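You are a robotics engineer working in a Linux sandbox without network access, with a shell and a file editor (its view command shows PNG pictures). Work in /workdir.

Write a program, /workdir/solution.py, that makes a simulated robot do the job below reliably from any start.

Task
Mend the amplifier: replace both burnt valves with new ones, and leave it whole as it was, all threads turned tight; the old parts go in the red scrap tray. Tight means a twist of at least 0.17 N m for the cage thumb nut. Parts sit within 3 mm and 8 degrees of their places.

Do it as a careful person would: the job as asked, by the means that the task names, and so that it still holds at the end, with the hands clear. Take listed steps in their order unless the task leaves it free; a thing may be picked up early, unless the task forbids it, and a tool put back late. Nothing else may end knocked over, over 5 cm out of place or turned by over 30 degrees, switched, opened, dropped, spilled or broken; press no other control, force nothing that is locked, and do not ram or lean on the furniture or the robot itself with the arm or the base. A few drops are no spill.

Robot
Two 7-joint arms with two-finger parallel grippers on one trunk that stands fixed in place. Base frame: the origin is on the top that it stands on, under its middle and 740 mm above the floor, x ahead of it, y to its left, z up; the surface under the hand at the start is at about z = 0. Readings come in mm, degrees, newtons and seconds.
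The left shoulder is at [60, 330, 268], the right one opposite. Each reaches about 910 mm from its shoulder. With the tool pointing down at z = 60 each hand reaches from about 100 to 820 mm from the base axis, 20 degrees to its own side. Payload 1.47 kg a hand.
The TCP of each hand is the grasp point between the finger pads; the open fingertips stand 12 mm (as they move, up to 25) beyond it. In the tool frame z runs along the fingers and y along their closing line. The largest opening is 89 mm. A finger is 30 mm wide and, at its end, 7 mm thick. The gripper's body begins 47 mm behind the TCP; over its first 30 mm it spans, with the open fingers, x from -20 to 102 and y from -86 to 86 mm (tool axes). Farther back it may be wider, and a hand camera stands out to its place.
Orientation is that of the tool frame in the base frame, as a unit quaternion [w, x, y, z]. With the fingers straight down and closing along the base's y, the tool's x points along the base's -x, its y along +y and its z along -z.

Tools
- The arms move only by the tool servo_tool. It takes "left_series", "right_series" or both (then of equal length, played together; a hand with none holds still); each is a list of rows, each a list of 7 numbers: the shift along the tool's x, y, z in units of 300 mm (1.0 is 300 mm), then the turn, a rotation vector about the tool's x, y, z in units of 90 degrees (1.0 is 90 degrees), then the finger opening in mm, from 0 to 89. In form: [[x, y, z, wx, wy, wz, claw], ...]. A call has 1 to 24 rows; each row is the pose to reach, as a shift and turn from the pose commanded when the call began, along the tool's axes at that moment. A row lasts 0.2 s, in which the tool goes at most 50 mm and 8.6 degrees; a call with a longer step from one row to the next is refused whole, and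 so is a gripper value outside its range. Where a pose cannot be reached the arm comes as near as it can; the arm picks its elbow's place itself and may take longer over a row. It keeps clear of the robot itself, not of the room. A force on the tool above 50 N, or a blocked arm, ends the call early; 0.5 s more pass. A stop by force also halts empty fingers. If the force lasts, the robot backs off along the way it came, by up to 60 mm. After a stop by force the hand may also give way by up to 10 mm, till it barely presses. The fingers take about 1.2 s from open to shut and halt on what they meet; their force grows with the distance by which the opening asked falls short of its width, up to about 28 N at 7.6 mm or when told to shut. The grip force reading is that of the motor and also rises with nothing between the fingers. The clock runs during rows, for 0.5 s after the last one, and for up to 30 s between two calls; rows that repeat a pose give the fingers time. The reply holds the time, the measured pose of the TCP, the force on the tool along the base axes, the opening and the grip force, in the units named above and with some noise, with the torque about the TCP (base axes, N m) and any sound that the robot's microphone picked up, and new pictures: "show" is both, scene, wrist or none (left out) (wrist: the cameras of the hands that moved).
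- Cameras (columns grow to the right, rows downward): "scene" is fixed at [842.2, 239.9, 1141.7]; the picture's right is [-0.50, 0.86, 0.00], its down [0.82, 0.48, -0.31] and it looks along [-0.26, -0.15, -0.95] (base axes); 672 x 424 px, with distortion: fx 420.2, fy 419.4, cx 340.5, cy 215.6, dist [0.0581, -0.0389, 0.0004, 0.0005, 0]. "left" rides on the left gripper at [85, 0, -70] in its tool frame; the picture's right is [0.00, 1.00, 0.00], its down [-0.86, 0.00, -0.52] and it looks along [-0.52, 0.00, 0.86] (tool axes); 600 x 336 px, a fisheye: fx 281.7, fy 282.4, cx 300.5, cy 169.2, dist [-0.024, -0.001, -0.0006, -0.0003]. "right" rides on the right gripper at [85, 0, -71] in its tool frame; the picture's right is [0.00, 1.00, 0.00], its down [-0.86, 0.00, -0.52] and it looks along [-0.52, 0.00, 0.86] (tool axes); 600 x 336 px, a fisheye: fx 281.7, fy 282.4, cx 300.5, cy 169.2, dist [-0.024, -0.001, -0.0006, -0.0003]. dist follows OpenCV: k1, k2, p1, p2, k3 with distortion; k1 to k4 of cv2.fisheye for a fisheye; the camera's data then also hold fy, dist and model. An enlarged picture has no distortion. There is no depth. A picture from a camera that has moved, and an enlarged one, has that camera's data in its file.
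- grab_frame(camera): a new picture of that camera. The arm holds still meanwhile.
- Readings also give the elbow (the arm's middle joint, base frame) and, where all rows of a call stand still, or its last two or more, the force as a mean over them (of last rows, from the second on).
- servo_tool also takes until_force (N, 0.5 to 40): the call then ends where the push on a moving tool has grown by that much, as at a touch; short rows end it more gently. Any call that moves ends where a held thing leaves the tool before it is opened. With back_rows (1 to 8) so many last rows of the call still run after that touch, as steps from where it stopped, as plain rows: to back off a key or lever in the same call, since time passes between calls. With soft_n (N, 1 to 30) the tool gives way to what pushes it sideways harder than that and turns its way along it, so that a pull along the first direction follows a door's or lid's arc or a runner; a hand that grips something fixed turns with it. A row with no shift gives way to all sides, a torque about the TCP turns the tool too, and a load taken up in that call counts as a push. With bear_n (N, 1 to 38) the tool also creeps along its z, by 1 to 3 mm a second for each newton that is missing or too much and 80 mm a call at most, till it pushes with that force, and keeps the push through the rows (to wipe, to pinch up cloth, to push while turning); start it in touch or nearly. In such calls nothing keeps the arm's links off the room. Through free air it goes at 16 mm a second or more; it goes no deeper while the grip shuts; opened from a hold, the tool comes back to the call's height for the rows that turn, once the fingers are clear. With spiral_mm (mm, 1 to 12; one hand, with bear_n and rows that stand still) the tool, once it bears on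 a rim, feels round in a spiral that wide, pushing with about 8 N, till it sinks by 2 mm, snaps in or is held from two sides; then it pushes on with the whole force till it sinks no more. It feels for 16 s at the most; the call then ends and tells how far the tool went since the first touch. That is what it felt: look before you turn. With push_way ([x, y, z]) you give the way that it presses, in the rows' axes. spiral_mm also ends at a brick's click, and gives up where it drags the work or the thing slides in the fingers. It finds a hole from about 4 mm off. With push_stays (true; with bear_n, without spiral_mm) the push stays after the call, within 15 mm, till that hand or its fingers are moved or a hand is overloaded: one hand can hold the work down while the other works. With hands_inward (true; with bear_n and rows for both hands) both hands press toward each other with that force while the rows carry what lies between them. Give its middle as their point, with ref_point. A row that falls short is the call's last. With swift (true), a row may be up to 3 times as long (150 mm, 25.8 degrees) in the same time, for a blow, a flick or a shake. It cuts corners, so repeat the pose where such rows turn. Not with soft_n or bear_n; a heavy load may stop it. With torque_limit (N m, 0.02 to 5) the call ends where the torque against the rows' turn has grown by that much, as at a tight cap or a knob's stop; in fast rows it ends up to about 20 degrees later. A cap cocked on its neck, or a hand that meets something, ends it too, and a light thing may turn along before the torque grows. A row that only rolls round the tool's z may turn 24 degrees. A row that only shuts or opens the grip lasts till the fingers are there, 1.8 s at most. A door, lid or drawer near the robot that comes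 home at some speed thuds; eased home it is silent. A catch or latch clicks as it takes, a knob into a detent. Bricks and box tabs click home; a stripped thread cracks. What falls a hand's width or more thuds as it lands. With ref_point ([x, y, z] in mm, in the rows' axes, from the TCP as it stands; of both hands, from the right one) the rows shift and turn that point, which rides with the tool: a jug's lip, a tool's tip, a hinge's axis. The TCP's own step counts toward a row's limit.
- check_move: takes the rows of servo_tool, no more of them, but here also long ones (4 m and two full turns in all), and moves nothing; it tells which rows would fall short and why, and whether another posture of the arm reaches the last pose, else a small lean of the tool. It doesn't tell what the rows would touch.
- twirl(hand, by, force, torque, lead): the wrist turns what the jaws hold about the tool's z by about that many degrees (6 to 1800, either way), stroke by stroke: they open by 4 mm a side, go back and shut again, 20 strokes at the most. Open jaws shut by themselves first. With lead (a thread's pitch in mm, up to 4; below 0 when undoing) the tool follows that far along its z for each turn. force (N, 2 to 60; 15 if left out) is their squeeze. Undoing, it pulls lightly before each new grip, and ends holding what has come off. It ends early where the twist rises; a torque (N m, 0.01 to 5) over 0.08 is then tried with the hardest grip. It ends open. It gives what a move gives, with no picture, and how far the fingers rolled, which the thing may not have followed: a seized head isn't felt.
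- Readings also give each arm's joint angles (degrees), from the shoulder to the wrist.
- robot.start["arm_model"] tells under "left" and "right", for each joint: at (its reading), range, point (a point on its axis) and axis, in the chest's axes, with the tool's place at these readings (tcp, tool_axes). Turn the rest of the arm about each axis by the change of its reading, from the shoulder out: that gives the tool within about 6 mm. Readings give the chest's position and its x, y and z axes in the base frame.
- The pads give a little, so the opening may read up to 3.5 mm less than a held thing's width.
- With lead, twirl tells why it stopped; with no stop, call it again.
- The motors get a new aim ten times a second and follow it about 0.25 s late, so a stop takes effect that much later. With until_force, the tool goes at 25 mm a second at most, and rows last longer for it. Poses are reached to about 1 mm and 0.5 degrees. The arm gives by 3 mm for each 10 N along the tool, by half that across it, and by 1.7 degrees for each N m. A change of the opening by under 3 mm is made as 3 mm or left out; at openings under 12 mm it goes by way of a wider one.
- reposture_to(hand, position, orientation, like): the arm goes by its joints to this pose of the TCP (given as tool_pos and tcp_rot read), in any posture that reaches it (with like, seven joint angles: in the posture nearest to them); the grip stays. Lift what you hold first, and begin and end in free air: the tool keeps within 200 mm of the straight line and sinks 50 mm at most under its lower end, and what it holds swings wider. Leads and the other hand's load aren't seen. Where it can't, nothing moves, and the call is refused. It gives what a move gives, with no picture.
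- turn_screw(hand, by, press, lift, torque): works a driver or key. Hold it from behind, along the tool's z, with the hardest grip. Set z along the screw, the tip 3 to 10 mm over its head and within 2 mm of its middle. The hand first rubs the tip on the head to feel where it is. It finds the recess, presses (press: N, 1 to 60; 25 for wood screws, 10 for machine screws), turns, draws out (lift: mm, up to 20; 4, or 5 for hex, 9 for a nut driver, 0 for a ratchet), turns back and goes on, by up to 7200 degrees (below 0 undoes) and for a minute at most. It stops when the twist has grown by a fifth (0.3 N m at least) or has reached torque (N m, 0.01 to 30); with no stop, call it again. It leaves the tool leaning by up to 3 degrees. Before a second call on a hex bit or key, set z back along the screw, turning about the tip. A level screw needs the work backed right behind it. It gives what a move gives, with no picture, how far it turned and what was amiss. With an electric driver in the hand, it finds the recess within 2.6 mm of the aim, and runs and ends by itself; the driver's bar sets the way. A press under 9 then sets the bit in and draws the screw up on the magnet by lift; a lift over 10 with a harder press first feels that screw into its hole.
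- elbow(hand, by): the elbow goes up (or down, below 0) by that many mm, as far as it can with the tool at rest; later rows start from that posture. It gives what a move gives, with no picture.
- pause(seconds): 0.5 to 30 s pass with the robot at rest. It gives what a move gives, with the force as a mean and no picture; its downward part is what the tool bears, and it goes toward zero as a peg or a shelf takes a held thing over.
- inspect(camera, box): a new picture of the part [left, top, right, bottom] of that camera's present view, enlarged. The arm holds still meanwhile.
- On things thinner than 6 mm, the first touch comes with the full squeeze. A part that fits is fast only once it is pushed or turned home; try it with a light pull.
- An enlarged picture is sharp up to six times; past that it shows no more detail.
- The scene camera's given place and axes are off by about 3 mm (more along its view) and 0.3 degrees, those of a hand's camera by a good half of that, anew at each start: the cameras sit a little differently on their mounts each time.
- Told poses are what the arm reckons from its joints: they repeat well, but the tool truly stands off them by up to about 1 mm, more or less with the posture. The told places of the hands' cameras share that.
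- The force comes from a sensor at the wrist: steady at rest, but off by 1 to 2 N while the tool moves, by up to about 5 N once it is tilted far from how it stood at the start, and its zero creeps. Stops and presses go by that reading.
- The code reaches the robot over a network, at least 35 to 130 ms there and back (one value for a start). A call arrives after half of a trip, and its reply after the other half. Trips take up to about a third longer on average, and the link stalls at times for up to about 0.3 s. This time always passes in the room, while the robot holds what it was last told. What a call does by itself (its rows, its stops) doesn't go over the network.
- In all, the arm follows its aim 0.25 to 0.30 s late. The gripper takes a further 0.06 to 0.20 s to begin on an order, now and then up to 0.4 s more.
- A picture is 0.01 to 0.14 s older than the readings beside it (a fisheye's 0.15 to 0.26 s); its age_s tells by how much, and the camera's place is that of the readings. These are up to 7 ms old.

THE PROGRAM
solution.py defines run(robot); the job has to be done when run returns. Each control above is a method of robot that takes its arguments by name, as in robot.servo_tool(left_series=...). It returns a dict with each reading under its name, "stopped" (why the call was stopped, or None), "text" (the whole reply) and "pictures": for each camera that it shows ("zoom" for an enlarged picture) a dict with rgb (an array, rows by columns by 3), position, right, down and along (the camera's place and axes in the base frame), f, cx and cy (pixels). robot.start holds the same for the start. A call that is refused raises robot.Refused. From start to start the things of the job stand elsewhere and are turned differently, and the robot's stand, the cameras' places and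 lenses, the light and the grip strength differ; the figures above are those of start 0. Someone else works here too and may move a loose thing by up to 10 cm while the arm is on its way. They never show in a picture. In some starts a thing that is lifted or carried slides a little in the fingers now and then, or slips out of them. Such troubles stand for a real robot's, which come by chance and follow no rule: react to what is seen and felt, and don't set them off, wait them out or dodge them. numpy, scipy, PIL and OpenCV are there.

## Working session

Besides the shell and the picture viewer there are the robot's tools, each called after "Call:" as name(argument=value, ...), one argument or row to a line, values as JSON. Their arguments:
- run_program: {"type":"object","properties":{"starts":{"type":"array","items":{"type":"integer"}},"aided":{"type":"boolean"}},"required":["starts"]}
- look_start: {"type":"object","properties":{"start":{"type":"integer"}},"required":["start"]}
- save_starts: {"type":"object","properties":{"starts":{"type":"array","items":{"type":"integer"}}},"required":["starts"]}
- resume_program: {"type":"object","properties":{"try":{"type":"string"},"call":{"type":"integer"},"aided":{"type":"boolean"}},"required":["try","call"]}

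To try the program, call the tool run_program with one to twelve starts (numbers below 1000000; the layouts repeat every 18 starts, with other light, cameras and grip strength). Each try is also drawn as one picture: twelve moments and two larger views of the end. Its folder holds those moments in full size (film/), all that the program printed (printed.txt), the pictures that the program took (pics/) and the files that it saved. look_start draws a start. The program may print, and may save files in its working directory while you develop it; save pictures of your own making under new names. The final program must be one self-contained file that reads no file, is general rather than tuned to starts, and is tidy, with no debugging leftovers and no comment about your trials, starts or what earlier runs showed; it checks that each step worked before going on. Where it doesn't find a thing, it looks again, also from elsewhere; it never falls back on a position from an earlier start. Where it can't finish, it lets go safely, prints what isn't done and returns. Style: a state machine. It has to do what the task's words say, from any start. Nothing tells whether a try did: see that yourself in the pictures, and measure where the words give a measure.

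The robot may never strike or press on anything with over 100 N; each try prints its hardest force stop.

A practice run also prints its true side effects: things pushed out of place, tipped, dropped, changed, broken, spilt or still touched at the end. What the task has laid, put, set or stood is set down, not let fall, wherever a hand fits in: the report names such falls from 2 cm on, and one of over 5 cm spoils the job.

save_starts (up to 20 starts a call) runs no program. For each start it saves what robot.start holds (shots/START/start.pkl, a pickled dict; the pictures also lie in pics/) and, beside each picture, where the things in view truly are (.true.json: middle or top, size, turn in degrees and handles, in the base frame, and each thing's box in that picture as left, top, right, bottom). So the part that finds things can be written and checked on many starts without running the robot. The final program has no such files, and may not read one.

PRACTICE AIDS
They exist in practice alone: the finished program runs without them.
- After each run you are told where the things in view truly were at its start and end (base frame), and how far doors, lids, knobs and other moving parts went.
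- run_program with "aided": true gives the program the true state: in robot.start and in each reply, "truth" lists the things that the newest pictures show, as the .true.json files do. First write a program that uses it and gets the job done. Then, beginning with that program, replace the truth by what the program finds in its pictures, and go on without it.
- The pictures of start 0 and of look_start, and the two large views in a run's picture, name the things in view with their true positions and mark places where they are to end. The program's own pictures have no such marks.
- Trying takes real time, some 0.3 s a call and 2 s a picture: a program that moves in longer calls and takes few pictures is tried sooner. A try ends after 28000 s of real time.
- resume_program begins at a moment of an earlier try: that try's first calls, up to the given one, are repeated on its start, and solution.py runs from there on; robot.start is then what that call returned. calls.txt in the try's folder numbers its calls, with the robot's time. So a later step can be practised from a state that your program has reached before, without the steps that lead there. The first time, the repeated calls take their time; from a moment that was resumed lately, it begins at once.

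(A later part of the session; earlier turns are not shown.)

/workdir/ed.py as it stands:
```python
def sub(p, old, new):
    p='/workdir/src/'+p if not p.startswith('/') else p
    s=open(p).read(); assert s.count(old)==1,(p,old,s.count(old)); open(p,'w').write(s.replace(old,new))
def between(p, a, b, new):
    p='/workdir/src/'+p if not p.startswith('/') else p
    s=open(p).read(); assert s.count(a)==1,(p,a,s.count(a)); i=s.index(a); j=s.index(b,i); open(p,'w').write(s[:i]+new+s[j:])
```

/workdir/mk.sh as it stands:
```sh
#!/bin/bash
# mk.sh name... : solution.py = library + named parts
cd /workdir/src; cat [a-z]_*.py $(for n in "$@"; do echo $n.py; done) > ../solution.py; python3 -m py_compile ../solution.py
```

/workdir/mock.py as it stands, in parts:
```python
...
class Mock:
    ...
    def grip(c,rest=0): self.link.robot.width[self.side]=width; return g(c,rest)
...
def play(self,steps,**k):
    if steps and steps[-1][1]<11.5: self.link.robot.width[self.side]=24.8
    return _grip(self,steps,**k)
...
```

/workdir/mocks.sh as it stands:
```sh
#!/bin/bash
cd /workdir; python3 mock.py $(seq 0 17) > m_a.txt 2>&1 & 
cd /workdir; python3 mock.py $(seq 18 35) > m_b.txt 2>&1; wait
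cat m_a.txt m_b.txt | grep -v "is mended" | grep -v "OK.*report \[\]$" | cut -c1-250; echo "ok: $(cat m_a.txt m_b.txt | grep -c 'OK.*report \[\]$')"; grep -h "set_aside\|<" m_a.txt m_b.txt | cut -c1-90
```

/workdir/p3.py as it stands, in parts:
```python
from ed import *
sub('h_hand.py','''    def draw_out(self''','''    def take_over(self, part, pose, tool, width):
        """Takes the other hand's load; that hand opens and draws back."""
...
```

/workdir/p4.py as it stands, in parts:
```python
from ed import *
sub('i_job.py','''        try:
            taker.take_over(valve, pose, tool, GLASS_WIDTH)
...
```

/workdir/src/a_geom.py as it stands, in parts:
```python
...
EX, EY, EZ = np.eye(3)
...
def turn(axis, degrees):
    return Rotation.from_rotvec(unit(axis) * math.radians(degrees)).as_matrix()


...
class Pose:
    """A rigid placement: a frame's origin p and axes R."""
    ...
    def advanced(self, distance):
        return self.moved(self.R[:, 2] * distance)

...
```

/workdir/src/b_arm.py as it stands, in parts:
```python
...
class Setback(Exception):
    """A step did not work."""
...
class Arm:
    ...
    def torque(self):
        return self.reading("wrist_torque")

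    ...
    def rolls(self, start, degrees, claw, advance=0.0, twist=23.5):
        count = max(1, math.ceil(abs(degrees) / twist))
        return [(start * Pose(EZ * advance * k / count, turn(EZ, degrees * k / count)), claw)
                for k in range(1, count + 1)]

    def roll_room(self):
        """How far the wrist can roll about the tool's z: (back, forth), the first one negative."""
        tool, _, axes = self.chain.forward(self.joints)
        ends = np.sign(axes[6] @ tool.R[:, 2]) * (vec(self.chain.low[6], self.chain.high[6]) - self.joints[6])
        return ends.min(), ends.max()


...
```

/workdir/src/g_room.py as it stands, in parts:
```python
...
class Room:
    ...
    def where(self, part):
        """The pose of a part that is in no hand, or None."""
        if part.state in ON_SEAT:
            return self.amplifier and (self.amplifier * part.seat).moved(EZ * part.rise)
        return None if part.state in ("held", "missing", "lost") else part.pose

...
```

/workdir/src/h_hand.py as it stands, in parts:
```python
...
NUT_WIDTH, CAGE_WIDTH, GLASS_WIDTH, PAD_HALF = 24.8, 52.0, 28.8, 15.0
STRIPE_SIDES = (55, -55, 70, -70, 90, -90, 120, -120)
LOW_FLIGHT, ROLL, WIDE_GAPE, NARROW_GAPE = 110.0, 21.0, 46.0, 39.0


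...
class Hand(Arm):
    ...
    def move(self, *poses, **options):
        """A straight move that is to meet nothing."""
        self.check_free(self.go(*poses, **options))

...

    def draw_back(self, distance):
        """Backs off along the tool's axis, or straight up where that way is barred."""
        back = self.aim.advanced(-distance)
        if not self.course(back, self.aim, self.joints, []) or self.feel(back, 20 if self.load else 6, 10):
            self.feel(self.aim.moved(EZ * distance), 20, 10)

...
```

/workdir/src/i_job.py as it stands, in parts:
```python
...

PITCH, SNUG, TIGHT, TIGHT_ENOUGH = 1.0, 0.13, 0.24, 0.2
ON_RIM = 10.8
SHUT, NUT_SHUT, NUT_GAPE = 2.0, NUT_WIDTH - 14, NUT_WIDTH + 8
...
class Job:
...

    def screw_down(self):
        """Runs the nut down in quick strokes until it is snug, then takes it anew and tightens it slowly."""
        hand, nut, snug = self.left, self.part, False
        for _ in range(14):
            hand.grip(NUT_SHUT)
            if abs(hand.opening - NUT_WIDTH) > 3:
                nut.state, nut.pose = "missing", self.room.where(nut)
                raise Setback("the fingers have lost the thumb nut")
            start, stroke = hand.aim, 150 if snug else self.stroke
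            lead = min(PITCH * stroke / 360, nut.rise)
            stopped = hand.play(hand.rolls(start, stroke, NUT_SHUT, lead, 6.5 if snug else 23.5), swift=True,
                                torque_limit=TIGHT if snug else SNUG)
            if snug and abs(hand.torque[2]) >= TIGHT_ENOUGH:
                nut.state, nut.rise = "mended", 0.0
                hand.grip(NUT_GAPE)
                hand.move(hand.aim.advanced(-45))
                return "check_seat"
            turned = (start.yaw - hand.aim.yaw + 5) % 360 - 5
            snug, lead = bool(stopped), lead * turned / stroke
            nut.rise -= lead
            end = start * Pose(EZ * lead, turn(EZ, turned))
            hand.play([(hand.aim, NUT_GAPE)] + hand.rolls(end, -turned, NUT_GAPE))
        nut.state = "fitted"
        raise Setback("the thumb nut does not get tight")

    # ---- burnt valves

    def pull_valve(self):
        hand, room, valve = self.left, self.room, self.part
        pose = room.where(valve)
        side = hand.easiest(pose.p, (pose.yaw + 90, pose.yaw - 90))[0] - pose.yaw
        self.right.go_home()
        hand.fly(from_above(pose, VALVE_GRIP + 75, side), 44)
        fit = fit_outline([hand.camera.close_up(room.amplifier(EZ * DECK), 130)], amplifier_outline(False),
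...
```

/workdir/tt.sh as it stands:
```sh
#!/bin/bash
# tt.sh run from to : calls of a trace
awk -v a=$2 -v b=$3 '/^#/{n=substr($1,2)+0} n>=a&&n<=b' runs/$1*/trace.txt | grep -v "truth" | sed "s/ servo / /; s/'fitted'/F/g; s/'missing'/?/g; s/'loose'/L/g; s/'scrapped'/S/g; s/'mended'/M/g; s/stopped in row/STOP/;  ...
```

```bash
cd /workdir; grep -h "torque_limit=0.24" runs/*/trace.txt | sed "s/ servo / /; s/stopped in row/STOP/" | cut -c1-300 | head -40; nproc; free -g
```

```text
#258 t=484.6 (15r) l[15] [463.8,120.8,175.9] F[3.5,-1.9,-1.5] T[-0.09,0.13,0.02] op 23.2/28.0 j7 -170.0 torque_limit=0.24
#261 t=493.8 (14r) l[15] [463.4,120.9,175.1] F[-0.8,-0.5,-0.1] T[-0.13,0.17,-0.02] op 24.8/28.0 j7 -170.0 torque_limit=0.24
#264 t=503.0 (16r) l[15] [463.2,120.9,174.6] F[-1.0,-2.5,0.2] T[-0.17,0.19,0.01] op 23.2/27.4 j7 -170.2 torque_limit=0.24
#267 t=513.9 (22r) l[24] [463.7,120.5,174.1] F[3.7,-1.9,-0.2] T[-0.15,0.18,0.01] op 24.8/28.0 j7 -21.0 torque_limit=0.24
#268 t=518.3 (18r) l[19] [463.0,121.0,173.4] F[-1.3,-2.0,0.1] T[-0.19,0.19,0.01] op 24.8/27.7 j7 -170.3 torque_limit=0.24
#271 t=529.4 (26r) l[24] [463.7,120.4,172.8] F[3.5,-1.9,-0.4] T[-0.18,0.16,0.02] op 23.2/28.5 j7 -20.6 torque_limit=0.24
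#272 t=533.8 (21r) l[19] [463.1,121.2,172.3] F[-1.3,-2.2,0.0] T[-0.11,0.22,0.01] op 23.2/28.2 j7 -170.4 torque_limit=0.24
#275 t=545.5 (26r) l[24] [463.4,121.1,171.5] F[1.5,0.1,-0.3] T[-0.12,0.2,-0.03] op 24.8/28.0 j7 -20.4 torque_limit=0.24
#276 t=549.9 (18r) l[19] [463.4,121.0,171.4] F[1.0,-0.1,-0.3] T[0.06,0.08,-0.01] op 24.8/28.8 j7 -169.8 torque_limit=0.24
#279 t=560.8 (20r) l[24] [463.6,120.7,170.9] F[0.4,0.1,-0.3] T[0.07,0.04,-0.28] op 23.2/27.8 j7 27.4 torque_limit=0.24 STOP 20 (left hand): the torque grew by the amount asked; the commanded pose is now the measured one
#302 t=590.7 (16r) l[15] [512.4,-4.7,174.7] F[0.6,0.5,-0.1] T[-0.09,0.11,-0.03] op 23.2/27.7 j7 -160.4 torque_limit=0.24
#305 t=599.8 (14r) l[15] [513.0,-5.2,174.0] F[1.2,-0.2,-0.3] T[-0.13,0.18,0.01] op 24.8/28.3 j7 -160.1 torque_limit=0.24
#308 t=608.9 (16r) l[15] [512.6,-4.9,172.7] F[1.2,0.9,-0.5] T[-0.06,0.12,-0.03] op 23.2/27.7 j7 -160.1 torque_limit=0.24
#311 t=619.6 (22r) l[24] [513.6,-5.8,172.8] F[5.6,-2.7,-0.5] T[-0.16,0.13,0.01] op 24.8/27.7 j7 -19.4 torque_limit=0.24
#312 t=624.0 (19r) l[19] [512.7,-4.9,172.4] F[3.3,-2.1,-0.6] T[-0.04,0.05,0.0] op 24.8/27.9 j7 -159.7 torque_limit=0.24
#315 t=634.9 (25r) l[24] [514.1,-6.3,171.5] F[6.4,-2.5,-0.2] T[-0.17,0.17,0.01] op 23.2/28.0 j7 -19.4 torque_limit=0.24
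#316 t=639.3 (22r) l[19] [512.3,-4.9,170.8] F[-0.3,0.3,-0.3] T[-0.18,0.28,0.01] op 23.2/27.9 j7 -160.3 torque_limit=0.24
#319 t=650.0 (26r) l[24] [513.7,-6.1,170.8] F[6.0,-2.7,-0.2] T[-0.18,0.1,0.01] op 24.8/28.2 j7 -19.2 torque_limit=0.24
#320 t=654.4 (21r) l[19] [512.5,-5.0,170.2] F[0.2,1.2,-0.1] T[-0.13,0.16,-0.03] op 24.8/27.9 j7 -159.6 torque_limit=0.24
#323 t=664.9 (22r) l[24] [513.5,-5.6,170.2] F[1.3,1.5,-0.1] T[0.07,0.06,-0.29] op 23.2/27.9 j7 17.7 torque_limit=0.24 STOP 21 (left hand): the torque grew by the amount asked; the commanded pose is now the measured one
#275 t=531.7 (5r) l[24] [569.3,131.4,169.7] F[2.2,-0.5,0.5] T[0.0,0.04,-0.18] op 23.2/27.9 j7 155.5 torque_limit=0.24 STOP 4 (left hand): the torque grew by the amount asked; the commanded pose is now the measured one
#278 t=535.8 (5r) l[24] [568.3,132.0,169.8] F[2.2,0.3,0.4] T[-0.01,-0.05,-0.23] op 23.2/28.1 j7 153.4 torque_limit=0.24 STOP 4 (left hand): the torque grew by the amount asked; the commanded pose is now the measured one
#323 t=638.9 (6r) l[24] [588.3,-3.4,169.7] F[0.2,-0.3,0.3] T[0.01,-0.05,-0.23] op 23.2/27.7 j7 145.5 torque_limit=0.24 STOP 3 (left hand): the torque grew by the amount asked; the commanded pose is now the measured one
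#371 t=722.7 (6r) l[24] [649.1,235.2,171.1] F[0.8,1.1,0.1] T[-0.07,0.0,-0.29] op 23.1/28.1 j7 131.0 torque_limit=0.24 hardest press of base, trunk or arm so far: 44 N STOP 6 (left hand): the torque grew by the amount asked; the commanded pose is now the measured one
#415 t=817.9 (5r) l[24] [652.3,99.4,170.1] F[0.7,1.0,-0.1] T[-0.04,0.02,-0.33] op 23.1/28.1 j7 145.4 torque_limit=0.24 hardest press of base, trunk or arm so far: 44 N STOP 4 (left hand): the torque grew by the amount asked; the commanded pose is now the measured one
#142 t=272.5 (8r) l[24] [457.2,164.6,169.6] F[-0.7,0.6,-0.1] T[0.06,-0.02,-0.12] op 23.2/28.0 j[-95,7,118,124] torque_limit=0.24 STOP 6 (left hand): the torque grew by the amount asked; the commanded pose is now the measured one
#145 t=277.5 (8r) l[24] [457.3,163.6,169.8] F[0.9,-1.9,-0.1] T[0.01,-0.05,-0.08] op 23.2/27.9 j[-94,7,117,124] torque_limit=0.24 STOP 6 (left hand): the torque grew by the amount asked; the commanded pose is now the measured one
#148 t=282.2 (7r) l[24] [457.2,164.6,170.1] F[0.7,-1.1,0.2] T[0.0,-0.01,0.05] op 23.2/27.3 j[-93,8,117,122] torque_limit=0.24 STOP 6 (left hand): the torque grew by the amount asked; the commanded pose is now the measured one
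#151 t=287.8 (6r) l[24] [457.1,165.7,169.8] F[-0.8,0.3,0.1] T[-0.02,0.01,0.05] op 23.6/28.0 j[-92,8,116,122] torque_limit=0.24 STOP 6 (left hand): the torque grew by the amount asked; the commanded pose is now the measured one
#154 t=293.0 (7r) l[24] [456.9,163.2,170.6] F[2.1,-1.9,-0.1] T[-0.04,-0.09,0.0] op 23.6/27.8 j[-92,8,116,122] torque_limit=0.24 STOP 7 (left hand): the torque grew by the amount asked; the commanded pose is now the measured one
#157 t=297.4 (7r) l[24] [457.2,165.2,170.1] F[0.9,-1.4,0.0] T[0.07,-0.04,0.04] op 23.2/28.0 j[-92,8,116,122] torque_limit=0.24 STOP 6 (left hand): the torque grew by the amount asked; the commanded pose is now the measured one
#160 t=301.1 (4r) l[24] [456.9,164.6,169.8] F[1.0,-0.4,0.1] T[0.04,-0.04,-0.21] op 24.8/27.9 j[-93,8,117,148] torque_limit=0.24 STOP 2 (left hand): the torque grew by the amount asked; the commanded pose is now the measured one
2
               total        used        free      shared  buff/cache   available
Mem:               3           0           3           0           0           3
Swap:              0           0           0
```

```bash
cd /workdir; grep -A3 "torque_limit=0.1[23].*stopped" runs/*/trace.txt | grep -v truth | sed "s/ servo / /; s/stopped in row/STOP/; s/runs.//; s/.trace.txt//" | cut -c1-190 | head -40; ./tt.sh 028 88 127 200
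```

```text
022_start60:#272 t=526.6 (11r) l[15] [569.0,131.5,169.6] F[-0.2,2.0,1.2] T[0.29,0.07,-0.31] op 23.2/28.2 j7 27.7 torque_limit=0.13 STOP 8 (left hand): the torque grew by the amount asked; th
022_start60-#273 t=529.2 (6r) l[8] [568.1,131.3,169.9] F[0.0,-0.7,0.9] T[0.1,-0.01,-0.01] op 32.5/0.1 j7 166.2
022_start60-#274 t=530.4 (4r) l[1] [568.5,131.9,169.8] F[0.9,0.7,0.5] T[0.06,-0.01,-0.13] op 24.4/27.8 j7 166.0
022_start60-#275 t=531.7 (5r) l[24] [569.3,131.4,169.7] F[2.2,-0.5,0.5] T[0.0,0.04,-0.18] op 23.2/27.9 j7 155.5 torque_limit=0.24 STOP 4 (left hand): the torque grew by the amount asked; the
--
022_start60:#320 t=633.3 (8r) l[15] [587.8,-3.2,170.0] F[0.9,-1.5,0.3] T[0.09,-0.05,-0.06] op 24.1/27.5 j7 24.1 torque_limit=0.13 STOP 8 (left hand): the torque grew by the amount asked; the
022_start60-#321 t=636.0 (4r) l[8] [588.8,-3.4,169.9] F[0.5,0.1,0.1] T[-0.01,0.04,-0.01] op 32.8/0.1 j7 159.5
022_start60-#322 t=637.4 (3r) l[1] [588.4,-3.5,169.8] F[0.3,0.4,0.6] T[-0.01,0.03,0.07] op 24.9/27.7 j7 159.5
022_start60-#323 t=638.9 (6r) l[24] [588.3,-3.4,169.7] F[0.2,-0.3,0.3] T[0.01,-0.05,-0.23] op 23.2/27.7 j7 145.5 torque_limit=0.24 STOP 3 (left hand): the torque grew by the amount asked; th
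--
022_start89:#368 t=717.4 (9r) l[15] [649.4,235.5,170.9] F[2.6,1.5,0.2] T[-0.11,-0.02,-0.04] op 23.1/27.3 j7 23.5 torque_limit=0.13 hardest press of base, trunk or arm so far: 44 N STOP 8 (le
022_start89-#369 t=719.6 (5r) l[7] [648.8,235.3,171.4] F[0.2,0.3,0.1] T[-0.05,0.01,-0.02] op 32.3/0.2 j7 156.6 hardest press of base, trunk or arm so far: 44 N
022_start89-#370 t=720.9 (4r) l[1] [649.0,235.3,171.3] F[0.0,1.8,0.3] T[-0.07,0.01,0.0] op 23.9/27.8 j7 156.5 hardest press of base, trunk or arm so far: 44 N
022_start89-#371 t=722.7 (6r) l[24] [649.1,235.2,171.1] F[0.8,1.1,0.1] T[-0.07,0.0,-0.29] op 23.1/28.1 j7 131.0 torque_limit=0.24 hardest press of base, trunk or arm so far: 44 N STOP 6 (lef
--
022_start89:#412 t=812.2 (11r) l[15] [652.2,99.0,169.7] F[2.4,-0.4,0.1] T[0.04,0.05,-0.17] op 23.1/28.1 j7 18.9 torque_limit=0.13 hardest press of base, trunk or arm so far: 44 N STOP 8 (lef
022_start89-#413 t=815.0 (7r) l[8] [652.2,98.0,170.0] F[-0.2,0.4,0.1] T[-0.06,-0.04,-0.01] op 32.3/0.0 j7 158.1 hardest press of base, trunk or arm so far: 44 N
022_start89-#414 t=816.5 (5r) l[1] [651.8,99.5,169.9] F[0.7,2.5,0.0] T[0.12,-0.07,-0.05] op 24.4/28.0 j7 158.0 hardest press of base, trunk or arm so far: 44 N
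022_start89-#415 t=817.9 (5r) l[24] [652.3,99.4,170.1] F[0.7,1.0,-0.1] T[-0.04,0.02,-0.33] op 23.1/28.1 j7 145.4 torque_limit=0.24 hardest press of base, trunk or arm so far: 44 N STOP 4 (le
--
028_start98:#139 t=266.5 (11r) l[15] [456.6,164.4,170.3] F[-2.5,0.9,0.9] T[0.15,-0.05,-0.18] op 23.2/27.4 j[-75,19,102,7] torque_limit=0.13 STOP 9 (left hand): the torque grew by the amount 
028_start98-#140 t=269.6 (8r) l[8] [457.0,163.8,169.5] F[0.1,-0.1,-0.2] T[0.02,0.02,0.01] op 32.5/0.0 j[-96,7,120,149]
028_start98-#141 t=270.8 (4r) l[1] [457.3,164.0,169.6] F[-1.3,-0.8,0.3] T[0.0,-0.05,-0.08] op 24.8/27.9 j[-96,7,120,149]
028_start98-#142 t=272.5 (8r) l[24] [457.2,164.6,169.6] F[-0.7,0.6,-0.1] T[0.06,-0.02,-0.12] op 23.2/28.0 j[-95,7,118,124] torque_limit=0.24 STOP 6 (left hand): the torque grew by the amount
#88 t=160.9 (2r) inspe left
     fit see_load nut_outline sup 0.93 seen 0.89 moved [-0.5, 0.1, 0.1] 0.7deg -> [499.8,-59.7,279.7] yaw -90.1 z[0.574,0.572,0.586]
#89 t=163.5 (6r) r[9] [502.6,-110.9,337.4] F[-0.8,0.6,-0.9] T[0.03,-0.07,-0.11] op 25.6/0.0 j[13,-6,-5,26]
#90 t=164.3 (2r) r[1] [502.6,-111.1,337.5] F[-0.8,0.6,-0.9] T[0.04,-0.07,-0.12] op 25.6/0.0 j[13,-6,-5,26]
#91 t=166.7 (6r) r[9] [502.7,-78.6,306.1] F[-0.6,0.7,-1.0] T[0.04,-0.05,-0.09] op 25.6/0.1 j[15,-4,-2,24] until_force=5
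#92 t=168.1 (4r) r[1] [502.8,-78.7,305.9] F[-0.6,1.0,-0.9] T[0.09,-0.08,-0.12] op 12.0/27.7 j[15,-4,-2,24]
#93 t=169.7 (5r) l[1] [516.3,-36.3,287.7] F[0.5,0.1,0.1] T[0.0,0.03,-0.02] op 48.0/0.2 j[-13,49,57,110]
#94 t=170.9 (4r) l[3] [553.7,1.1,325.6] F[0.4,0.1,0.0] T[-0.01,0.02,-0.02] op 48.0/0.0 j[-8,54,55,112] the left upper arm leant on something, up to 15 N
#95 t=173.1 (7r) r[8] [502.4,-79.5,305.5] F[-0.9,0.4,-1.2] T[0.09,-0.07,-0.12] op 12.0/28.2 j[18,-4,-5,-156]
== take_nut_back (call 95) real 131s ['held', M, M, 'lost', 'lost', M, M]
#96 t=174.3 (4r) r[3] [503.0,-79.5,305.6] F[-0.9,0.7,-0.8] T[0.02,-0.07,-0.11] op 12.0/27.7 j[18,-3,-4,-155]
#97 t=175.5 (3r) l[3] [541.0,-10.3,314.5] F[0.2,0.1,0.4] T[0.02,-0.01,0.0] op 38.8/0.0 j[-11,51,56,111] the left upper arm leant on something, up to 4 N
#98 t=175.5 (2r) inspe left
     fit sight nut_outline sup 0.72 seen 0.87 moved [-0.3, 0.1, 0.3] 0.0deg -> [498.7,-59.9,280.3] yaw -89.9 z[0.572,0.578,0.582]
#99 t=176.5 (3r) l[1] [541.0,-10.3,314.5] F[0.2,0.1,0.2] T[0.01,-0.01,0.0] op 38.8/0.1 j[-11,51,56,111]
#100 t=178.9 (8r) l[9] [514.3,-35.9,288.2] F[0.5,0.2,0.2] T[0.0,0.02,-0.01] op 38.8/0.0 j[-14,49,58,110] until_force=5
#101 t=180.3 (4r) l[1] [514.7,-35.9,288.1] F[1.0,-0.5,0.3] T[0.07,-0.03,-0.04] op 24.8/27.4 j[-14,49,58,110]
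#102 t=181.7 (3r) r[1] [502.9,-79.4,305.6] F[-0.9,0.6,-0.8] T[0.03,-0.07,-0.11] op 34.4/0.1 j[18,-3,-4,-155]
#103 t=182.9 (4r) r[3] [503.3,-125.4,352.7] F[-1.0,0.7,-0.6] T[-0.01,-0.1,-0.12] op 34.4/0.1 j[14,-6,-8,-153]
#104 t=186.3 (10r) r[14] [419.4,-379.9,359.5] F[0.3,0.0,0.0] T[-0.01,0.06,-0.02] op 88.8/0.0 j[-10,-22,2,-8]
== fit_nut (call 104) real 171s ['held', M, M, 'lost', 'lost', M, M]
#105 t=189.6 (8r) l[13] [457.1,163.9,218.2] F[0.1,-0.2,0.1] T[0.03,0.01,0.01] op 24.8/28.3 j[-79,25,109,21]
#106 t=191.6 (7r) l[7] [457.2,164.3,217.7] F[0.1,-0.1,0.1] T[0.02,0.01,-0.01] op 24.8/28.2 j[-103,11,129,156]
#107 t=192.6 (3r) l[2] [457.1,164.4,217.7] F[0.0,-0.1,0.2] T[0.02,0.0,0.0] op 24.8/27.9 j[-103,11,129,156]
#108 t=192.6 (1r) inspe left
     fit see_load nut_outline sup 0.93 seen 0.89 moved [-0.8, 0.1, -0.2] 1.5deg -> [463.1,155.1,190.0] yaw -54.5 z[0.014,-0.021,1.0]
#109 t=192.6 (1r) inspe left
     fit fit_nut stud_outline sup 0.94 seen 1.00 moved [-0.2, 0.4, -0.0] 0.0deg -> [456.6,164.2,142.5] yaw 89.3 z[0.0,-0.0,1.0]
#110 t=193.9 (3r) l[2] [449.8,174.1,185.7] F[0.3,-0.2,0.1] T[0.03,0.06,0.01] op 24.8/27.9 j[-104,12,127,156]
#111 t=195.6 (5r) l[8] [450.2,174.0,175.8] F[0.3,-0.1,0.3] T[0.02,0.04,0.0] op 24.8/27.2 j[-103,11,126,155] until_force=3 STOP 6 : FORCE
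#112 t=197.1 (4r) l[1] [450.2,174.0,175.7] F[0.2,-0.1,0.1] T[0.02,0.03,0.01] op 32.8/0.1 j[-103,11,126,155]
#113 t=199.5 (5r) l[5] [449.9,175.1,220.7] F[0.0,-0.2,0.1] T[0.03,0.01,0.0] op 32.8/0.0 j[-103,16,128,158] until_force=6
== tighten_nut (call 113) real 208s ['started', M, M, 'lost', 'lost', M, M]
#114 t=202.1 (6r) l[10] [456.9,163.9,220.9] F[0.1,0.0,0.3] T[0.0,0.02,0.01] op 36.0/0.0 j[-73,32,107,26]
#115 t=202.1 (1r) inspe left
     fit sight nut_outline sup 0.86 seen 1.00 moved [0.2, 0.3, -0.0] 0.0deg -> [456.9,164.1,148.4] yaw 89.3 z[-0.0,0.0,1.0]
#116 t=204.5 (4r) l[7] [456.5,164.1,221.2] F[0.2,-0.1,0.1] T[0.01,0.04,0.0] op 36.0/0.1 j[-98,13,124,153]
#117 t=205.3 (1r) l[1] [456.4,164.1,221.2] F[0.1,0.1,0.2] T[0.0,0.03,0.0] op 36.0/0.1 j[-98,13,124,153]
#118 t=207.9 (5r) l[10] [456.7,164.7,175.6] F[0.3,0.1,0.3] T[-0.02,0.05,0.01] op 36.0/0.0 j[-96,8,120,149] until_force=5
#119 t=209.3 (4r) l[1] [456.7,164.7,175.7] F[0.3,0.0,0.3] T[-0.01,0.04,-0.01] op 24.4/27.8 j[-96,8,120,149]
== screw_down (call 119) real 229s ['started', M, M, 'lost', 'lost', M, M]
#120 t=210.1 (2r) l[1] [456.7,164.7,175.7] F[0.4,0.0,0.2] T[-0.01,0.04,0.0] op 24.4/27.5 j[-96,8,120,149]
#121 t=213.7 (14r) l[15] [457.5,163.7,174.8] F[2.0,-2.4,0.2] T[-0.08,-0.1,0.02] op 23.2/28.1 j[-60,62,104,-152] torque_limit=0.13
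#122 t=217.7 (8r) l[16] [457.0,163.7,175.1] F[-0.1,-0.1,0.0] T[0.01,0.0,0.0] op 32.5/0.0 j[-98,7,122,149]
#123 t=218.9 (3r) l[1] [457.2,163.9,175.0] F[1.4,0.3,0.0] T[0.01,0.0,0.0] op 24.8/27.4 j[-98,7,122,148]
#124 t=222.5 (13r) l[15] [457.2,164.1,174.2] F[-0.4,-0.7,0.0] T[-0.01,0.02,0.02] op 24.8/27.9 j[-60,62,104,-152] torque_limit=0.13
#125 t=226.6 (8r) l[16] [457.1,164.5,174.7] F[0.2,-0.3,0.0] T[0.04,0.03,0.0] op 32.8/0.0 j[-99,7,123,148]
#126 t=228.0 (4r) l[1] [457.0,164.4,174.7] F[-0.5,-0.3,0.2] T[-0.01,0.02,-0.01] op 23.2/27.8 j[-99,7,123,148]
#127 t=231.6 (16r) l[15] [456.9,164.4,173.7] F[0.0,-0.2,0.2] T[0.07,-0.04,0.0] op 23.2/28.1 j[-61,61,103,-151] torque_limit=0.13
```

```bash
cd /workdir; cat > /tmp/e.py <<'EOF'
from ed import *
between('i_job.py', '    def screw_down(self):', '    # ---- burnt valves', '''    def screw_down(self):
        """Runs the nut down in quick strokes until it is snug, then tightens it slowly."""
        hand, nut = self.left, self.part
        for _ in range(12):
            if abs(hand.grip(NUT_SHUT) - NUT_WIDTH) > 3:
                nut.state, nut.pose = "missing", self.room.where(nut)
                raise Setback("the fingers have lost the thumb nut")
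            start, lead = hand.aim, min(PITCH * self.stroke / 360, nut.rise)
            snug = hand.play(hand.rolls(start, self.stroke, NUT_SHUT, lead), swift=True, torque_limit=SNUG)
            if snug and hand.wrench():
                nut.state, nut.rise = "mended", 0.0
                hand.grip(NUT_GAPE)
                hand.move(hand.aim.advanced(-45))
                return "check_seat"
            turned = (start.yaw - hand.aim.yaw + 5) % 360 - 5
            lead *= turned / self.stroke
            nut.rise -= lead
            end = start * Pose(EZ * lead, turn(EZ, turned))
            hand.play([(hand.aim, NUT_GAPE)] + hand.rolls(end, -turned, NUT_GAPE))
        nut.state = "fitted"
        raise Setback("the thumb nut does not get tight")

''')
sub('i_job.py', 'PITCH, SNUG, TIGHT, TIGHT_ENOUGH = 1.0, 0.13, 0.24, 0.2\nON_RIM = 10.8', 'PITCH, SNUG, ON_RIM = 1.0, 0.13, 10.8')
sub('h_hand.py', 'LOW_FLIGHT, ROLL, WIDE_GAPE, NARROW_GAPE = 110.0, 21.0, 46.0, 39.0', 'LOW_FLIGHT, ROLL, WIDE_GAPE, NARROW_GAPE = 110.0, 21.0, 46.0, 39.0\nTIGHT, TIGHT_ENOUGH = 0.25, 0.215')
sub('h_hand.py', '    def draw_back(self, distance):', '''    def wrench(self):
        """Rolls on slowly while the wrist has room. Tells whether the twist on the nut has come up to tight."""
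        for _ in range(6):
            twist, room = -self.torque[2], self.roll_room()[1] - 8
            if twist >= TIGHT_ENOUGH or room < 15:
                break
            self.play(self.rolls(self.aim, min(room, 70), self.claw, twist=5), torque_limit=max(0.08, TIGHT - twist))
        return -self.torque[2] >= TIGHT_ENOUGH

    def draw_back(self, distance):''')
EOF
python3 /tmp/e.py; cat ed.py; ls runs/022_start89; cat src/g_room.py; cat mock.py
```

```text
def sub(p, old, new):
    p='/workdir/src/'+p if not p.startswith('/') else p
    s=open(p).read(); assert s.count(old)==1,(p,old,s.count(old)); open(p,'w').write(s.replace(old,new))
def between(p, a, b, new):
    p='/workdir/src/'+p if not p.startswith('/') else p
    s=open(p).read(); assert s.count(a)==1,(p,a,s.count(a)); i=s.index(a); j=s.index(b,i); open(p,'w').write(s[:i]+new+s[j:])
calls.txt
ck_000_survey.pkl
ck_010_measure.pkl
ck_018_undo_nut.pkl
ck_041_park.pkl
ck_048_undo_nut.pkl
ck_071_park.pkl
ck_078_lift_cage.pkl
ck_088_park.pkl
ck_094_pull_valve.pkl
ck_104_scrap.pkl
ck_112_check_tray.pkl
ck_114_pull_valve.pkl
ck_124_scrap.pkl
ck_132_check_tray.pkl
ck_134_search_block.pkl
ck_134_search_seats.pkl
ck_152_fetch_lying.pkl
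ck_152_roll_away.pkl
ck_162_find_again.pkl
ck_166_fetch_lying.pkl
ck_166_pick_up.pkl
ck_177_recover.pkl
ck_177_set_aside.pkl
ck_179_survey.pkl
ck_188_set_aside.pkl
ck_194_find_again.pkl
ck_198_fetch_lying.pkl
ck_198_pick_up.pkl
ck_208_hand_over.pkl
ck_227_plug.pkl
ck_239_check_seat.pkl
ck_240_fetch_lying.pkl
ck_240_roll_away.pkl
ck_251_find_again.pkl
ck_255_fetch_lying.pkl
ck_255_roll_away.pkl
ck_265_find_again.pkl
ck_269_fetch_lying.pkl
ck_269_pick_up.pkl
ck_279_hand_over.pkl
ck_297_plug.pkl
ck_309_check_seat.pkl
ck_310_fetch_part.pkl
ck_319_fit_cage.pkl
ck_329_check_seat.pkl
ck_330_fetch_part.pkl
ck_339_fit_nut.pkl
ck_348_screw_down.pkl
ck_373_check_seat.pkl
ck_374_fetch_part.pkl
ck_383_fit_nut.pkl
ck_392_screw_down.pkl
ck_417_check_seat.pkl
ck_418_finish.pkl
ck_420_report.pkl
film
film.png
p004.pkl
p007.pkl
p009.pkl
p010.pkl
p012.pkl
p014.pkl
p016.pkl
p018.pkl
p020.pkl
p042.pkl
p050.pkl
p073.pkl
p080.pkl
p089.pkl
p096.pkl
p105.pkl
p107.pkl
p114.pkl
p116.pkl
p125.pkl
p127.pkl
p134.pkl
p138.pkl
p140.pkl
p142.pkl
p144.pkl
p146.pkl
p148.pkl
p150.pkl
p152.pkl
p154.pkl
p164.pkl
p166.pkl
p169.pkl
p182.pkl
p185.pkl
p187.pkl
p188.pkl
p196.pkl
p198.pkl
p200.pkl
p210.pkl
p213.pkl
p215.pkl
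p217.pkl
p229.pkl
p232.pkl
p240.pkl
p243.pkl
p253.pkl
p255.pkl
p257.pkl
p267.pkl
p269.pkl
p271.pkl
p281.pkl
p284.pkl
p286.pkl
p288.pkl
p299.pkl
p302.pkl
p310.pkl
p312.pkl
p321.pkl
p330.pkl
p332.pkl
p343.pkl
p344.pkl
p374.pkl
p376.pkl
p387.pkl
p388.pkl
p418.pkl
pics
printed.txt
solution.py
start.pkl
trace.txt
# ---------------------------------------------------------------- the table's state, and room to move in

FLOOR_STEP = 6.0
EXTENTS = {"nut": (both(12.5), both(12.5), (0, NUT_HEIGHT)),
           "cage": (both(84), both(26), (0, CAGE_HEIGHT)),
           "valve": (both(14), both(14), (VALVE_TIP, VALVE_TOP))}
# For each kind of part: its outline, and the height and radius of a ball that holds what shows of it.
LOOKS = {"nut": (nut_outline, NUT_HEIGHT, 26), "cage": (cage_outline, CAGE_HEIGHT, 95), "valve": (valve_outline, 0, 48)}
PATTERNS = {"nut": (nut_pattern, [0]), "cage": (cage_pattern, np.arange(0, 180, 4)), "valve": (base_pattern, [0])}
ON_SEAT = ("fitted", "started", "mended")


class Part:
    """A nut, the cage or a valve.

    Its state is fitted (on its seat, to come off), held, loose, stray (a nut on top of something), standing (a valve
    on end), missing, lost, scrapped, started (on its seat, not yet fast) or mended (on its seat for good). rise is how far
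    it stands above its seat, pose where it was last known to be, hold its pose in the frame of the tool that has it."""

    def __init__(self, kind, name, state, seat=None):
        self.kind, self.name, self.state, self.seat = kind, name, state, seat
        self.pose = self.hold = self.width = None
        self.rise, self.misses, self.rolls = 0.0, 0, 0

    def box(self, pose):
        return box(pose, *EXTENTS[self.kind])

    def points(self, pose):
        _, low, high = self.box(pose)
        return pose(low + (high - low) * BOX_LATTICE)


class Room:
    """Where everything stands."""

    def __init__(self):
        self.amplifier = self.tray = self.block = self.leaflet = None
        self.floor = self.floor_cells = None
        self.posts = [flat_pose(x, 0, 0, CAGE_TOP) for x in both(POST_X)]
        self.nuts = [Part("nut", "thumb nut", "fitted", seat) for seat in self.posts]
        self.cage = Part("cage", "cage", "fitted", flat_pose(0, 0, 0, DECK))
        self.sockets = [flat_pose(x, 0, -90, SEATED_HEIGHT) for x in both(SOCKET_X)]
        self.burnt = [Part("valve", "burnt valve", "fitted", seat) for seat in self.sockets]
        self.new = [Part("valve", "new valve", "missing") for _ in self.sockets]
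        self.parts = self.nuts + [self.cage] + self.burnt + self.new

    def where(self, part):
        """The pose of a part that is in no hand, or None."""
        if part.state in ON_SEAT:
            return self.amplifier and (self.amplifier * part.seat).moved(EZ * part.rise)
        return None if part.state in ("held", "missing", "lost") else part.pose

    def free_seats(self, part):
        """The empty seats that would take the part."""
        seats = {"nut": self.posts, "cage": [self.cage.seat], "valve": self.sockets}[part.kind]
        return [seat for seat in seats if not any(other.seat is seat and other.state in ON_SEAT for other in self.parts)]

    def in_tray(self, point):
        return bool(np.all(np.abs(self.tray.inverse()(point)[:2]) < (66, 91)))

    def part_boxes(self, without=None):
        return [part.box(self.where(part)) for part in self.parts if part is not without and self.where(part)]

    def boxes(self, without=None):
        things = ((self.amplifier, amplifier_boxes), (self.tray, tray_boxes), (self.block, block_boxes),
                  (self.leaflet, leaflet_boxes))
        return [item for pose, shape in things if pose for item in shape(pose)] + self.part_boxes(without)

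    def boxes_above(self, height, without=None):
        return [item for item in self.boxes(without) if max(item[0](np.array(item[1:]))[:, 2]) > height]

    def clearance(self, poses, points, without=None):
        """For each tool pose, how near its points come to a thing or the table."""
        world = np.array([pose(points) for pose in poses])
        low, high = world.min((0, 1)), world.max((0, 1))
        middle = ((low + high) / 2)[None]
        near = [item for item in self.boxes(without) if distance_to([item], middle)[0] < norm(high - low) / 2 + 40]
        return np.minimum(distance_to(near, world), world[..., 2]).min(1)

    def furnish(self, views):
        """Finds the amplifier, the tray, the valve block and the leaflet. Tells whether all were found."""
        plan, caged = Plan(views, (520, 0), (320, 600), 6.0), self.cage.state in ON_SEAT
        self.leaflet = Plan(views, (300, 0), (220, 450), 6.0).locate(LEAFLET_PATTERN, np.arange(40, 140, 3))[0][1]
        things = (("amplifier", AMPLIFIER_PATTERN + (cage_pattern(DECK) if caged else []), 360, amplifier_outline(caged)),
                  ("tray", TRAY_PATTERN, 180, tray_outline), ("block", BLOCK_PATTERN, 180, block_outline))
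        for name, pattern, yaws, outline in things:
            found, known = [], getattr(self, name)
            for merit, guess in plan.locate(pattern, np.arange(0, yaws, 4), 2, 100) + [(0.6, known)] * bool(known):
                near = seek_outline(views[-4:], outline, guess, 42, 6, 3.0)
                fits = [fit_outline([view], outline, near, [5, 5, 0, 0, 0, 2], fine=1.0) for view in views[-4:]]
                shares = [fit.support * fit.seen for fit in fits]
                if merit > 0.2 and max(shares) > 0.4:
                    middle = np.median([fit.pose.p for fit, share in zip(fits, shares) if share > 0.4], 0)
                    found.append((merit + sum(shares) / 2, Pose(middle, fits[np.argmax(shares)].pose.R)))
            if not found:
                return False
            setattr(self, name, max(found, key=lambda place: place[0])[1])
        return True

    def map_floor(self, views):
        """Notes where bare table shows between the things that stand on it."""
        plan = Plan(views, (500, 0), (400, 650), FLOOR_STEP, self.boxes())
        match, seen = plan.tints(0.0, "table")
        bare = ndimage.binary_closing((match * seen).sum(0) > 0.4 * seen.sum(0), iterations=1)
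        cells = plan.cells(0.0)
        corners = [pose(low + (high - low) * BOX_LATTICE) for pose, low, high in self.boxes()]
        corners = np.vstack(corners + [[(60, 330, 0), (60, -330, 0)]])[:, :2]
        between = spatial.Delaunay(corners).find_simplex(cells[..., :2]) >= 0
        self.floor, self.floor_cells = bare & ndimage.binary_dilation(between, iterations=5), cells

    def vacate(self, part, pose):
        """Notes that a part has left that place."""
        self.floor |= distance_to([part.box(pose)], self.floor_cells + EZ * 10) < 25

    def floor_room(self, reserved=()):
        """A function that tells how far bare table reaches round each of some points."""
        bare, corner = self.floor.copy(), self.floor_cells[0, 0]
        for lift in (3, 25):
            bare &= distance_to(self.boxes() + list(reserved), self.floor_cells + EZ * lift) > FLOOR_STEP / 2
        room = ndimage.distance_transform_edt(np.pad(bare, 1))[1:-1, 1:-1] * FLOOR_STEP
        return lambda points: ndimage.map_coordinates(room, np.moveaxis(points - corner, -1, 0)[:2] / FLOOR_STEP, order=1)

    def floor_under(self, point):
        """The height of the level surface on which a thing with its middle there rests."""
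        floors = [floor for floor in (TRAY_FLOOR, BLOCK_HEIGHT, DECK, TRANSFORMER_TOP, CAGE_TOP)
                  if floor < point[2] - 5 and self.bears(vec(point[0], point[1], floor))]
        return max(floors, default=0.0)

    def bears(self, point):
        """Whether that point lies on an open, level surface."""
        things = self.boxes(self.cage) if self.cage.state not in ON_SEAT else self.boxes()
        below, above = distance_to(things, np.array([point - EZ, point + 1.2 * EZ]))
        return above > 0 and (point[2] == 0 or below < 0)

    def likely_places(self, kind, views, centre, half):
        """Where the views may show a loose part of that kind, the likeliest first: poses on the floors under them."""
        pattern, yaws = PATTERNS[kind]
        places = []
        for floor in (0.0,) if kind == "cage" else (0.0, TRAY_FLOOR, BLOCK_HEIGHT, DECK, TRANSFORMER_TOP, CAGE_TOP):
            plan = Plan(views, centre, half, 3.0 if kind == "nut" else 4.0, self.boxes_above(max(floor + 5, 35)))
            for merit, pose in plan.locate(pattern(floor), yaws, 20, 30):
                place = pose.moved(EZ * floor)
                if merit > 0.1 and self.bears(place.p) and distance_to(self.boxes(), place(EZ * 16)[None])[0] > 7:
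                    far, high = max(0, norm(pose.p - plan.centre) - 120), floor > BLOCK_HEIGHT
                    places.append((merit - far / 600 - 0.25 * high, place))
        return [pose for _, pose in sorted(places, key=lambda place: -place[0])]


def valve_grips(valve):
    """Ways to take a valve that lies or leans: (cost, use, tool pose, the valve's width there).

    The use is passing for a firm grip that leaves the top free for the other hand, else firm or pinch."""
    upright = Pose(valve.p, axes_from(valve.R[:, 2], EZ))
    slope = 90 - angle_between(valve.R[:, 2], EZ)
    pitches = (0,) if slope < 10 else (slope, slope - 15, slope + 15, slope - 30)
    grips = []
    for along, tilt, depth, pitch, side in itertools.product((-22, -18, -14, -6, 4, 12, 20), range(-32, 33, 8),
                                                             (12, 9, 6, 3, 0), pitches, (1, -1)):
        width = 32 if along < 0 else 29
        axes = turn(EZ, tilt) @ turn(EY, -pitch) @ axes_from(-EX, -side * EZ)
        tool = upright * Pose(EZ * along, axes).advanced(depth - fingertip(width))
        use = "pinch" if depth < 6 else "passing" if side > 0 and pitch == 0 and along <= -14 else "firm"
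        cost = abs(tilt) / 12 + (12 - depth) / 3 + abs(along + 18) / 8 + abs(pitch - slope) / 15
        grips.append((cost, use, tool, width))
    return grips


"""Kinematic dry run: no physics, fits succeed at their guess."""
import sys
import lab
from lab import *
G=vars(lab)
class Mock:
    def __init__(s,n):
        s.start,s.V,s.T=start(n); s.now=dict(s.start); s.t=0; s.width={'left':0,'right':0}; s.calls=0
        arms=arms_of(s.start); s.chain={h:a.chain for h,a in arms.items()}; s.aim={h:a.pose for h,a in arms.items()}; s.worst=[]
    def servo_tool(s,**k):
        h='left' if 'left_series' in k else 'right'; base=s.aim[h]; j=np.array(s.now[h+'_joint angles']); last=np.zeros(7); s.calls+=1
        assert 1<=len(k[h+'_series'])<=24
        for r in k[h+'_series']:
            r=np.array(r); f=3 if k.get('swift') else 1
            d=norm(r[:3]-last[:3])*300; a=norm(rotvec(from_rotvec(last[3:6]*90).T@from_rotvec(r[3:6]*90)))
            pure=d<1e-3 and norm(r[3:5]-last[3:5])<1e-4
            assert d<=50*f and a<=(24 if pure and f==1 else 8.6*f),(d,a,k.keys()); last=r
            assert 0<=r[6]<=89
            p=base*Pose(r[:3]*300,from_rotvec(r[3:6]*90)); q=s.chain[h].solve(p,j,0.5)
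            if q is None or abs(q[6])>178: s.worst.append((s.calls,h,p.p.round()))
            if q is not None: j=q
            s.t+=0.2
        s.aim[h]=p; x,y,z,w=Rotation.from_matrix(p.R).as_quat(); s.t+=.6
        if r[6]>s.width[h]: s.width[h]=0
        s.now.update({h+'_tool_pos':list(p.p),h+'_tcp_rot':[w,x,y,z],h+'_joint angles':list(j),h+'_opening':max(r[6],s.width[h]),'time_s':s.t})
        tight='torque_limit' in k and JOB.part.rise<0.9
        s.now[h+'_wrist_torque']=[0,0,.3*tight]
        return dict(s.now,stopped='torque' if tight else None,text='heard: snap' if 'until_force' not in k and JOB.part in JOB.room.new and p.p[2]<117 else '')
    def elbow(s,hand,by):
        s.now[hand+'_joint angles']=list(s.chain[hand].solve(s.aim[hand],[10,-20,-10,110,0,90,0])); s.t+=2; return dict(s.now,text='')
    def inspect(s,camera,box): return dict(s.now,text='',pictures={'zoom':s.start['pictures'][camera]})
    def grab_frame(s,camera): return dict(s.now,text='',pictures={camera:s.start['pictures'][camera]})
real_fit=fit_outline
G['fit_outline']=lambda views,outline,pose,*a,**k: Fit(pose,0.8,1.0)
G['seek_outline']=lambda views,outline,pose,*a: pose
G['mount_error']=lambda *a: vec(.01,0,0)
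G['stripe_turned']=lambda v,p,s: (p*flat_pose(0,0,-90 if abs(p.R[2,2])>.9 else np.random.uniform(-180,180)),.3)
_take=Hand.close_on
def take(self,part,tool,width):
    self.link.robot.width[self.side]=0; self._w=width; g=self.grip
    def grip(c,rest=0): self.link.robot.width[self.side]=width; return g(c,rest)
    self.grip=grip; _take(self,part,tool,width); del self.grip
Hand.close_on=take
_grip=Arm.play
def play(self,steps,**k):
    if steps and steps[-1][1]<11.5: self.link.robot.width[self.side]=24.8
    return _grip(self,steps,**k)
Hand.play=play
def feel(self,goal,force,step=5):
    who=sys._getframe(1).f_code.co_name
    up={'set_down':10,'roll_away':4,'lower_onto':4+(6 if self.load and self.load.kind=='nut' else 0)}.get(who,0)
    self.go(goal.moved(EZ*up),step=5); return up>0
Hand.feel=feel
_furn=Room.furnish; _map=Room.map_floor
def furnish(self,views):
    T=JOB.link.robot.T; V=list(JOB.link.robot.V.values()); _furn(self,V)
    c=tr(T,'valve cage')[0]; self.amplifier=flat_pose(*c['centre'][:2],c['yaw']); return True
Room.furnish=furnish; Room.map_floor=lambda self,v:_map(self,list(JOB.link.robot.V.values()))
def search_block(self):
    self.left.go_home(); self.right.look(self.room.block.p,300,400,100); self.right.calibrate(block_outline,self.room.block,23,130,240)
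    for v,t in zip(self.room.new,tr(self.link.robot.T,'new valve')):
        c=np.array(t['centre'],float)
        if t['tilt']==0: v.state,v.pose='standing',flat_pose(*c[:2],t['yaw'],54)
        else:
            v.state='loose'; slope=90-t['tilt'] if t['tilt']<80 else -2
            ps=[Pose(c,(flat_pose(0,0,t['yaw']+a)*resting_valve(slope,0)).R) for a in (FLIP*90,0,180,45,135,125)]
            v.pose=next((p for p in ps if distance_to(self.room.boxes(v),p(np.outer([-28,0,28],EZ))).min()>11),ps[0])
    return 'choose'
Job.search_block=search_block
def see_loose(self,part,near,swings):
    assert len(self.look_round(near(EZ*18),95,230,swings))==2; return part.pose
Hand.see_loose=see_loose
Job.check_tray=lambda self:(self.see_tray(),'choose')[1]
Mock.Refused=type('Refused',(Exception,),{})
FLIP=1
if __name__=='__main__':
  for n in [int(a) for a in sys.argv[1:]]:
    t0=time.time(); np.random.seed(n); FLIP=1 if n<18 else -1; robot=Mock(n); JOB=job=Job(robot); state='survey'; seq=[]
    while state:
        t1=time.time()
        if state not in('choose','use_load'): seq.append(state)
        if state=='fetch_part': seq[-1]+=str(job.part.pose.p[:2].round().astype(int).tolist())
        state=job.step(state)
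        if time.time()-t1>8: seq[-1]+=f'<{time.time()-t1:.0f}s>'
        if job.setbacks: print([(v.state,v.pose.p.round(),v.pose.R[:,2].round(2)) for v in job.room.new if v.pose], job.room.block.p, job.room.block.yaw); break
    print(n,'OK' if not job.setbacks else 'FAIL',f'sim {robot.t:.0f}s calls {robot.calls} cpu {time.time()-t0:.0f}s',' '.join(s for s in seq if '<' in s or '[' in s or s in('set_aside','roll_away')),seq[-1],robot.worst[:2],flush=True)
```

```bash
cd /workdir; sed -i 's/\[0,0,.3\*tight\]/[0,0,-.3*tight]/' mock.py; export OMP_NUM_THREADS=1; ./mocks.sh; ./mk.sh dev e10
```

```text
ok: 36
13 OK sim 548s calls 249 cpu 12s roll_away set_aside fetch_part[410, 42] fetch_part[422, 1
16 OK sim 568s calls 257 cpu 12s roll_away roll_away set_aside fetch_part[434, 18] fetch_p
30 OK sim 551s calls 248 cpu 10s roll_away set_aside fetch_part[338, -186] fetch_part[458,
31 OK sim 553s calls 249 cpu 11s roll_away set_aside fetch_part[410, 42] fetch_part[422, 1
```

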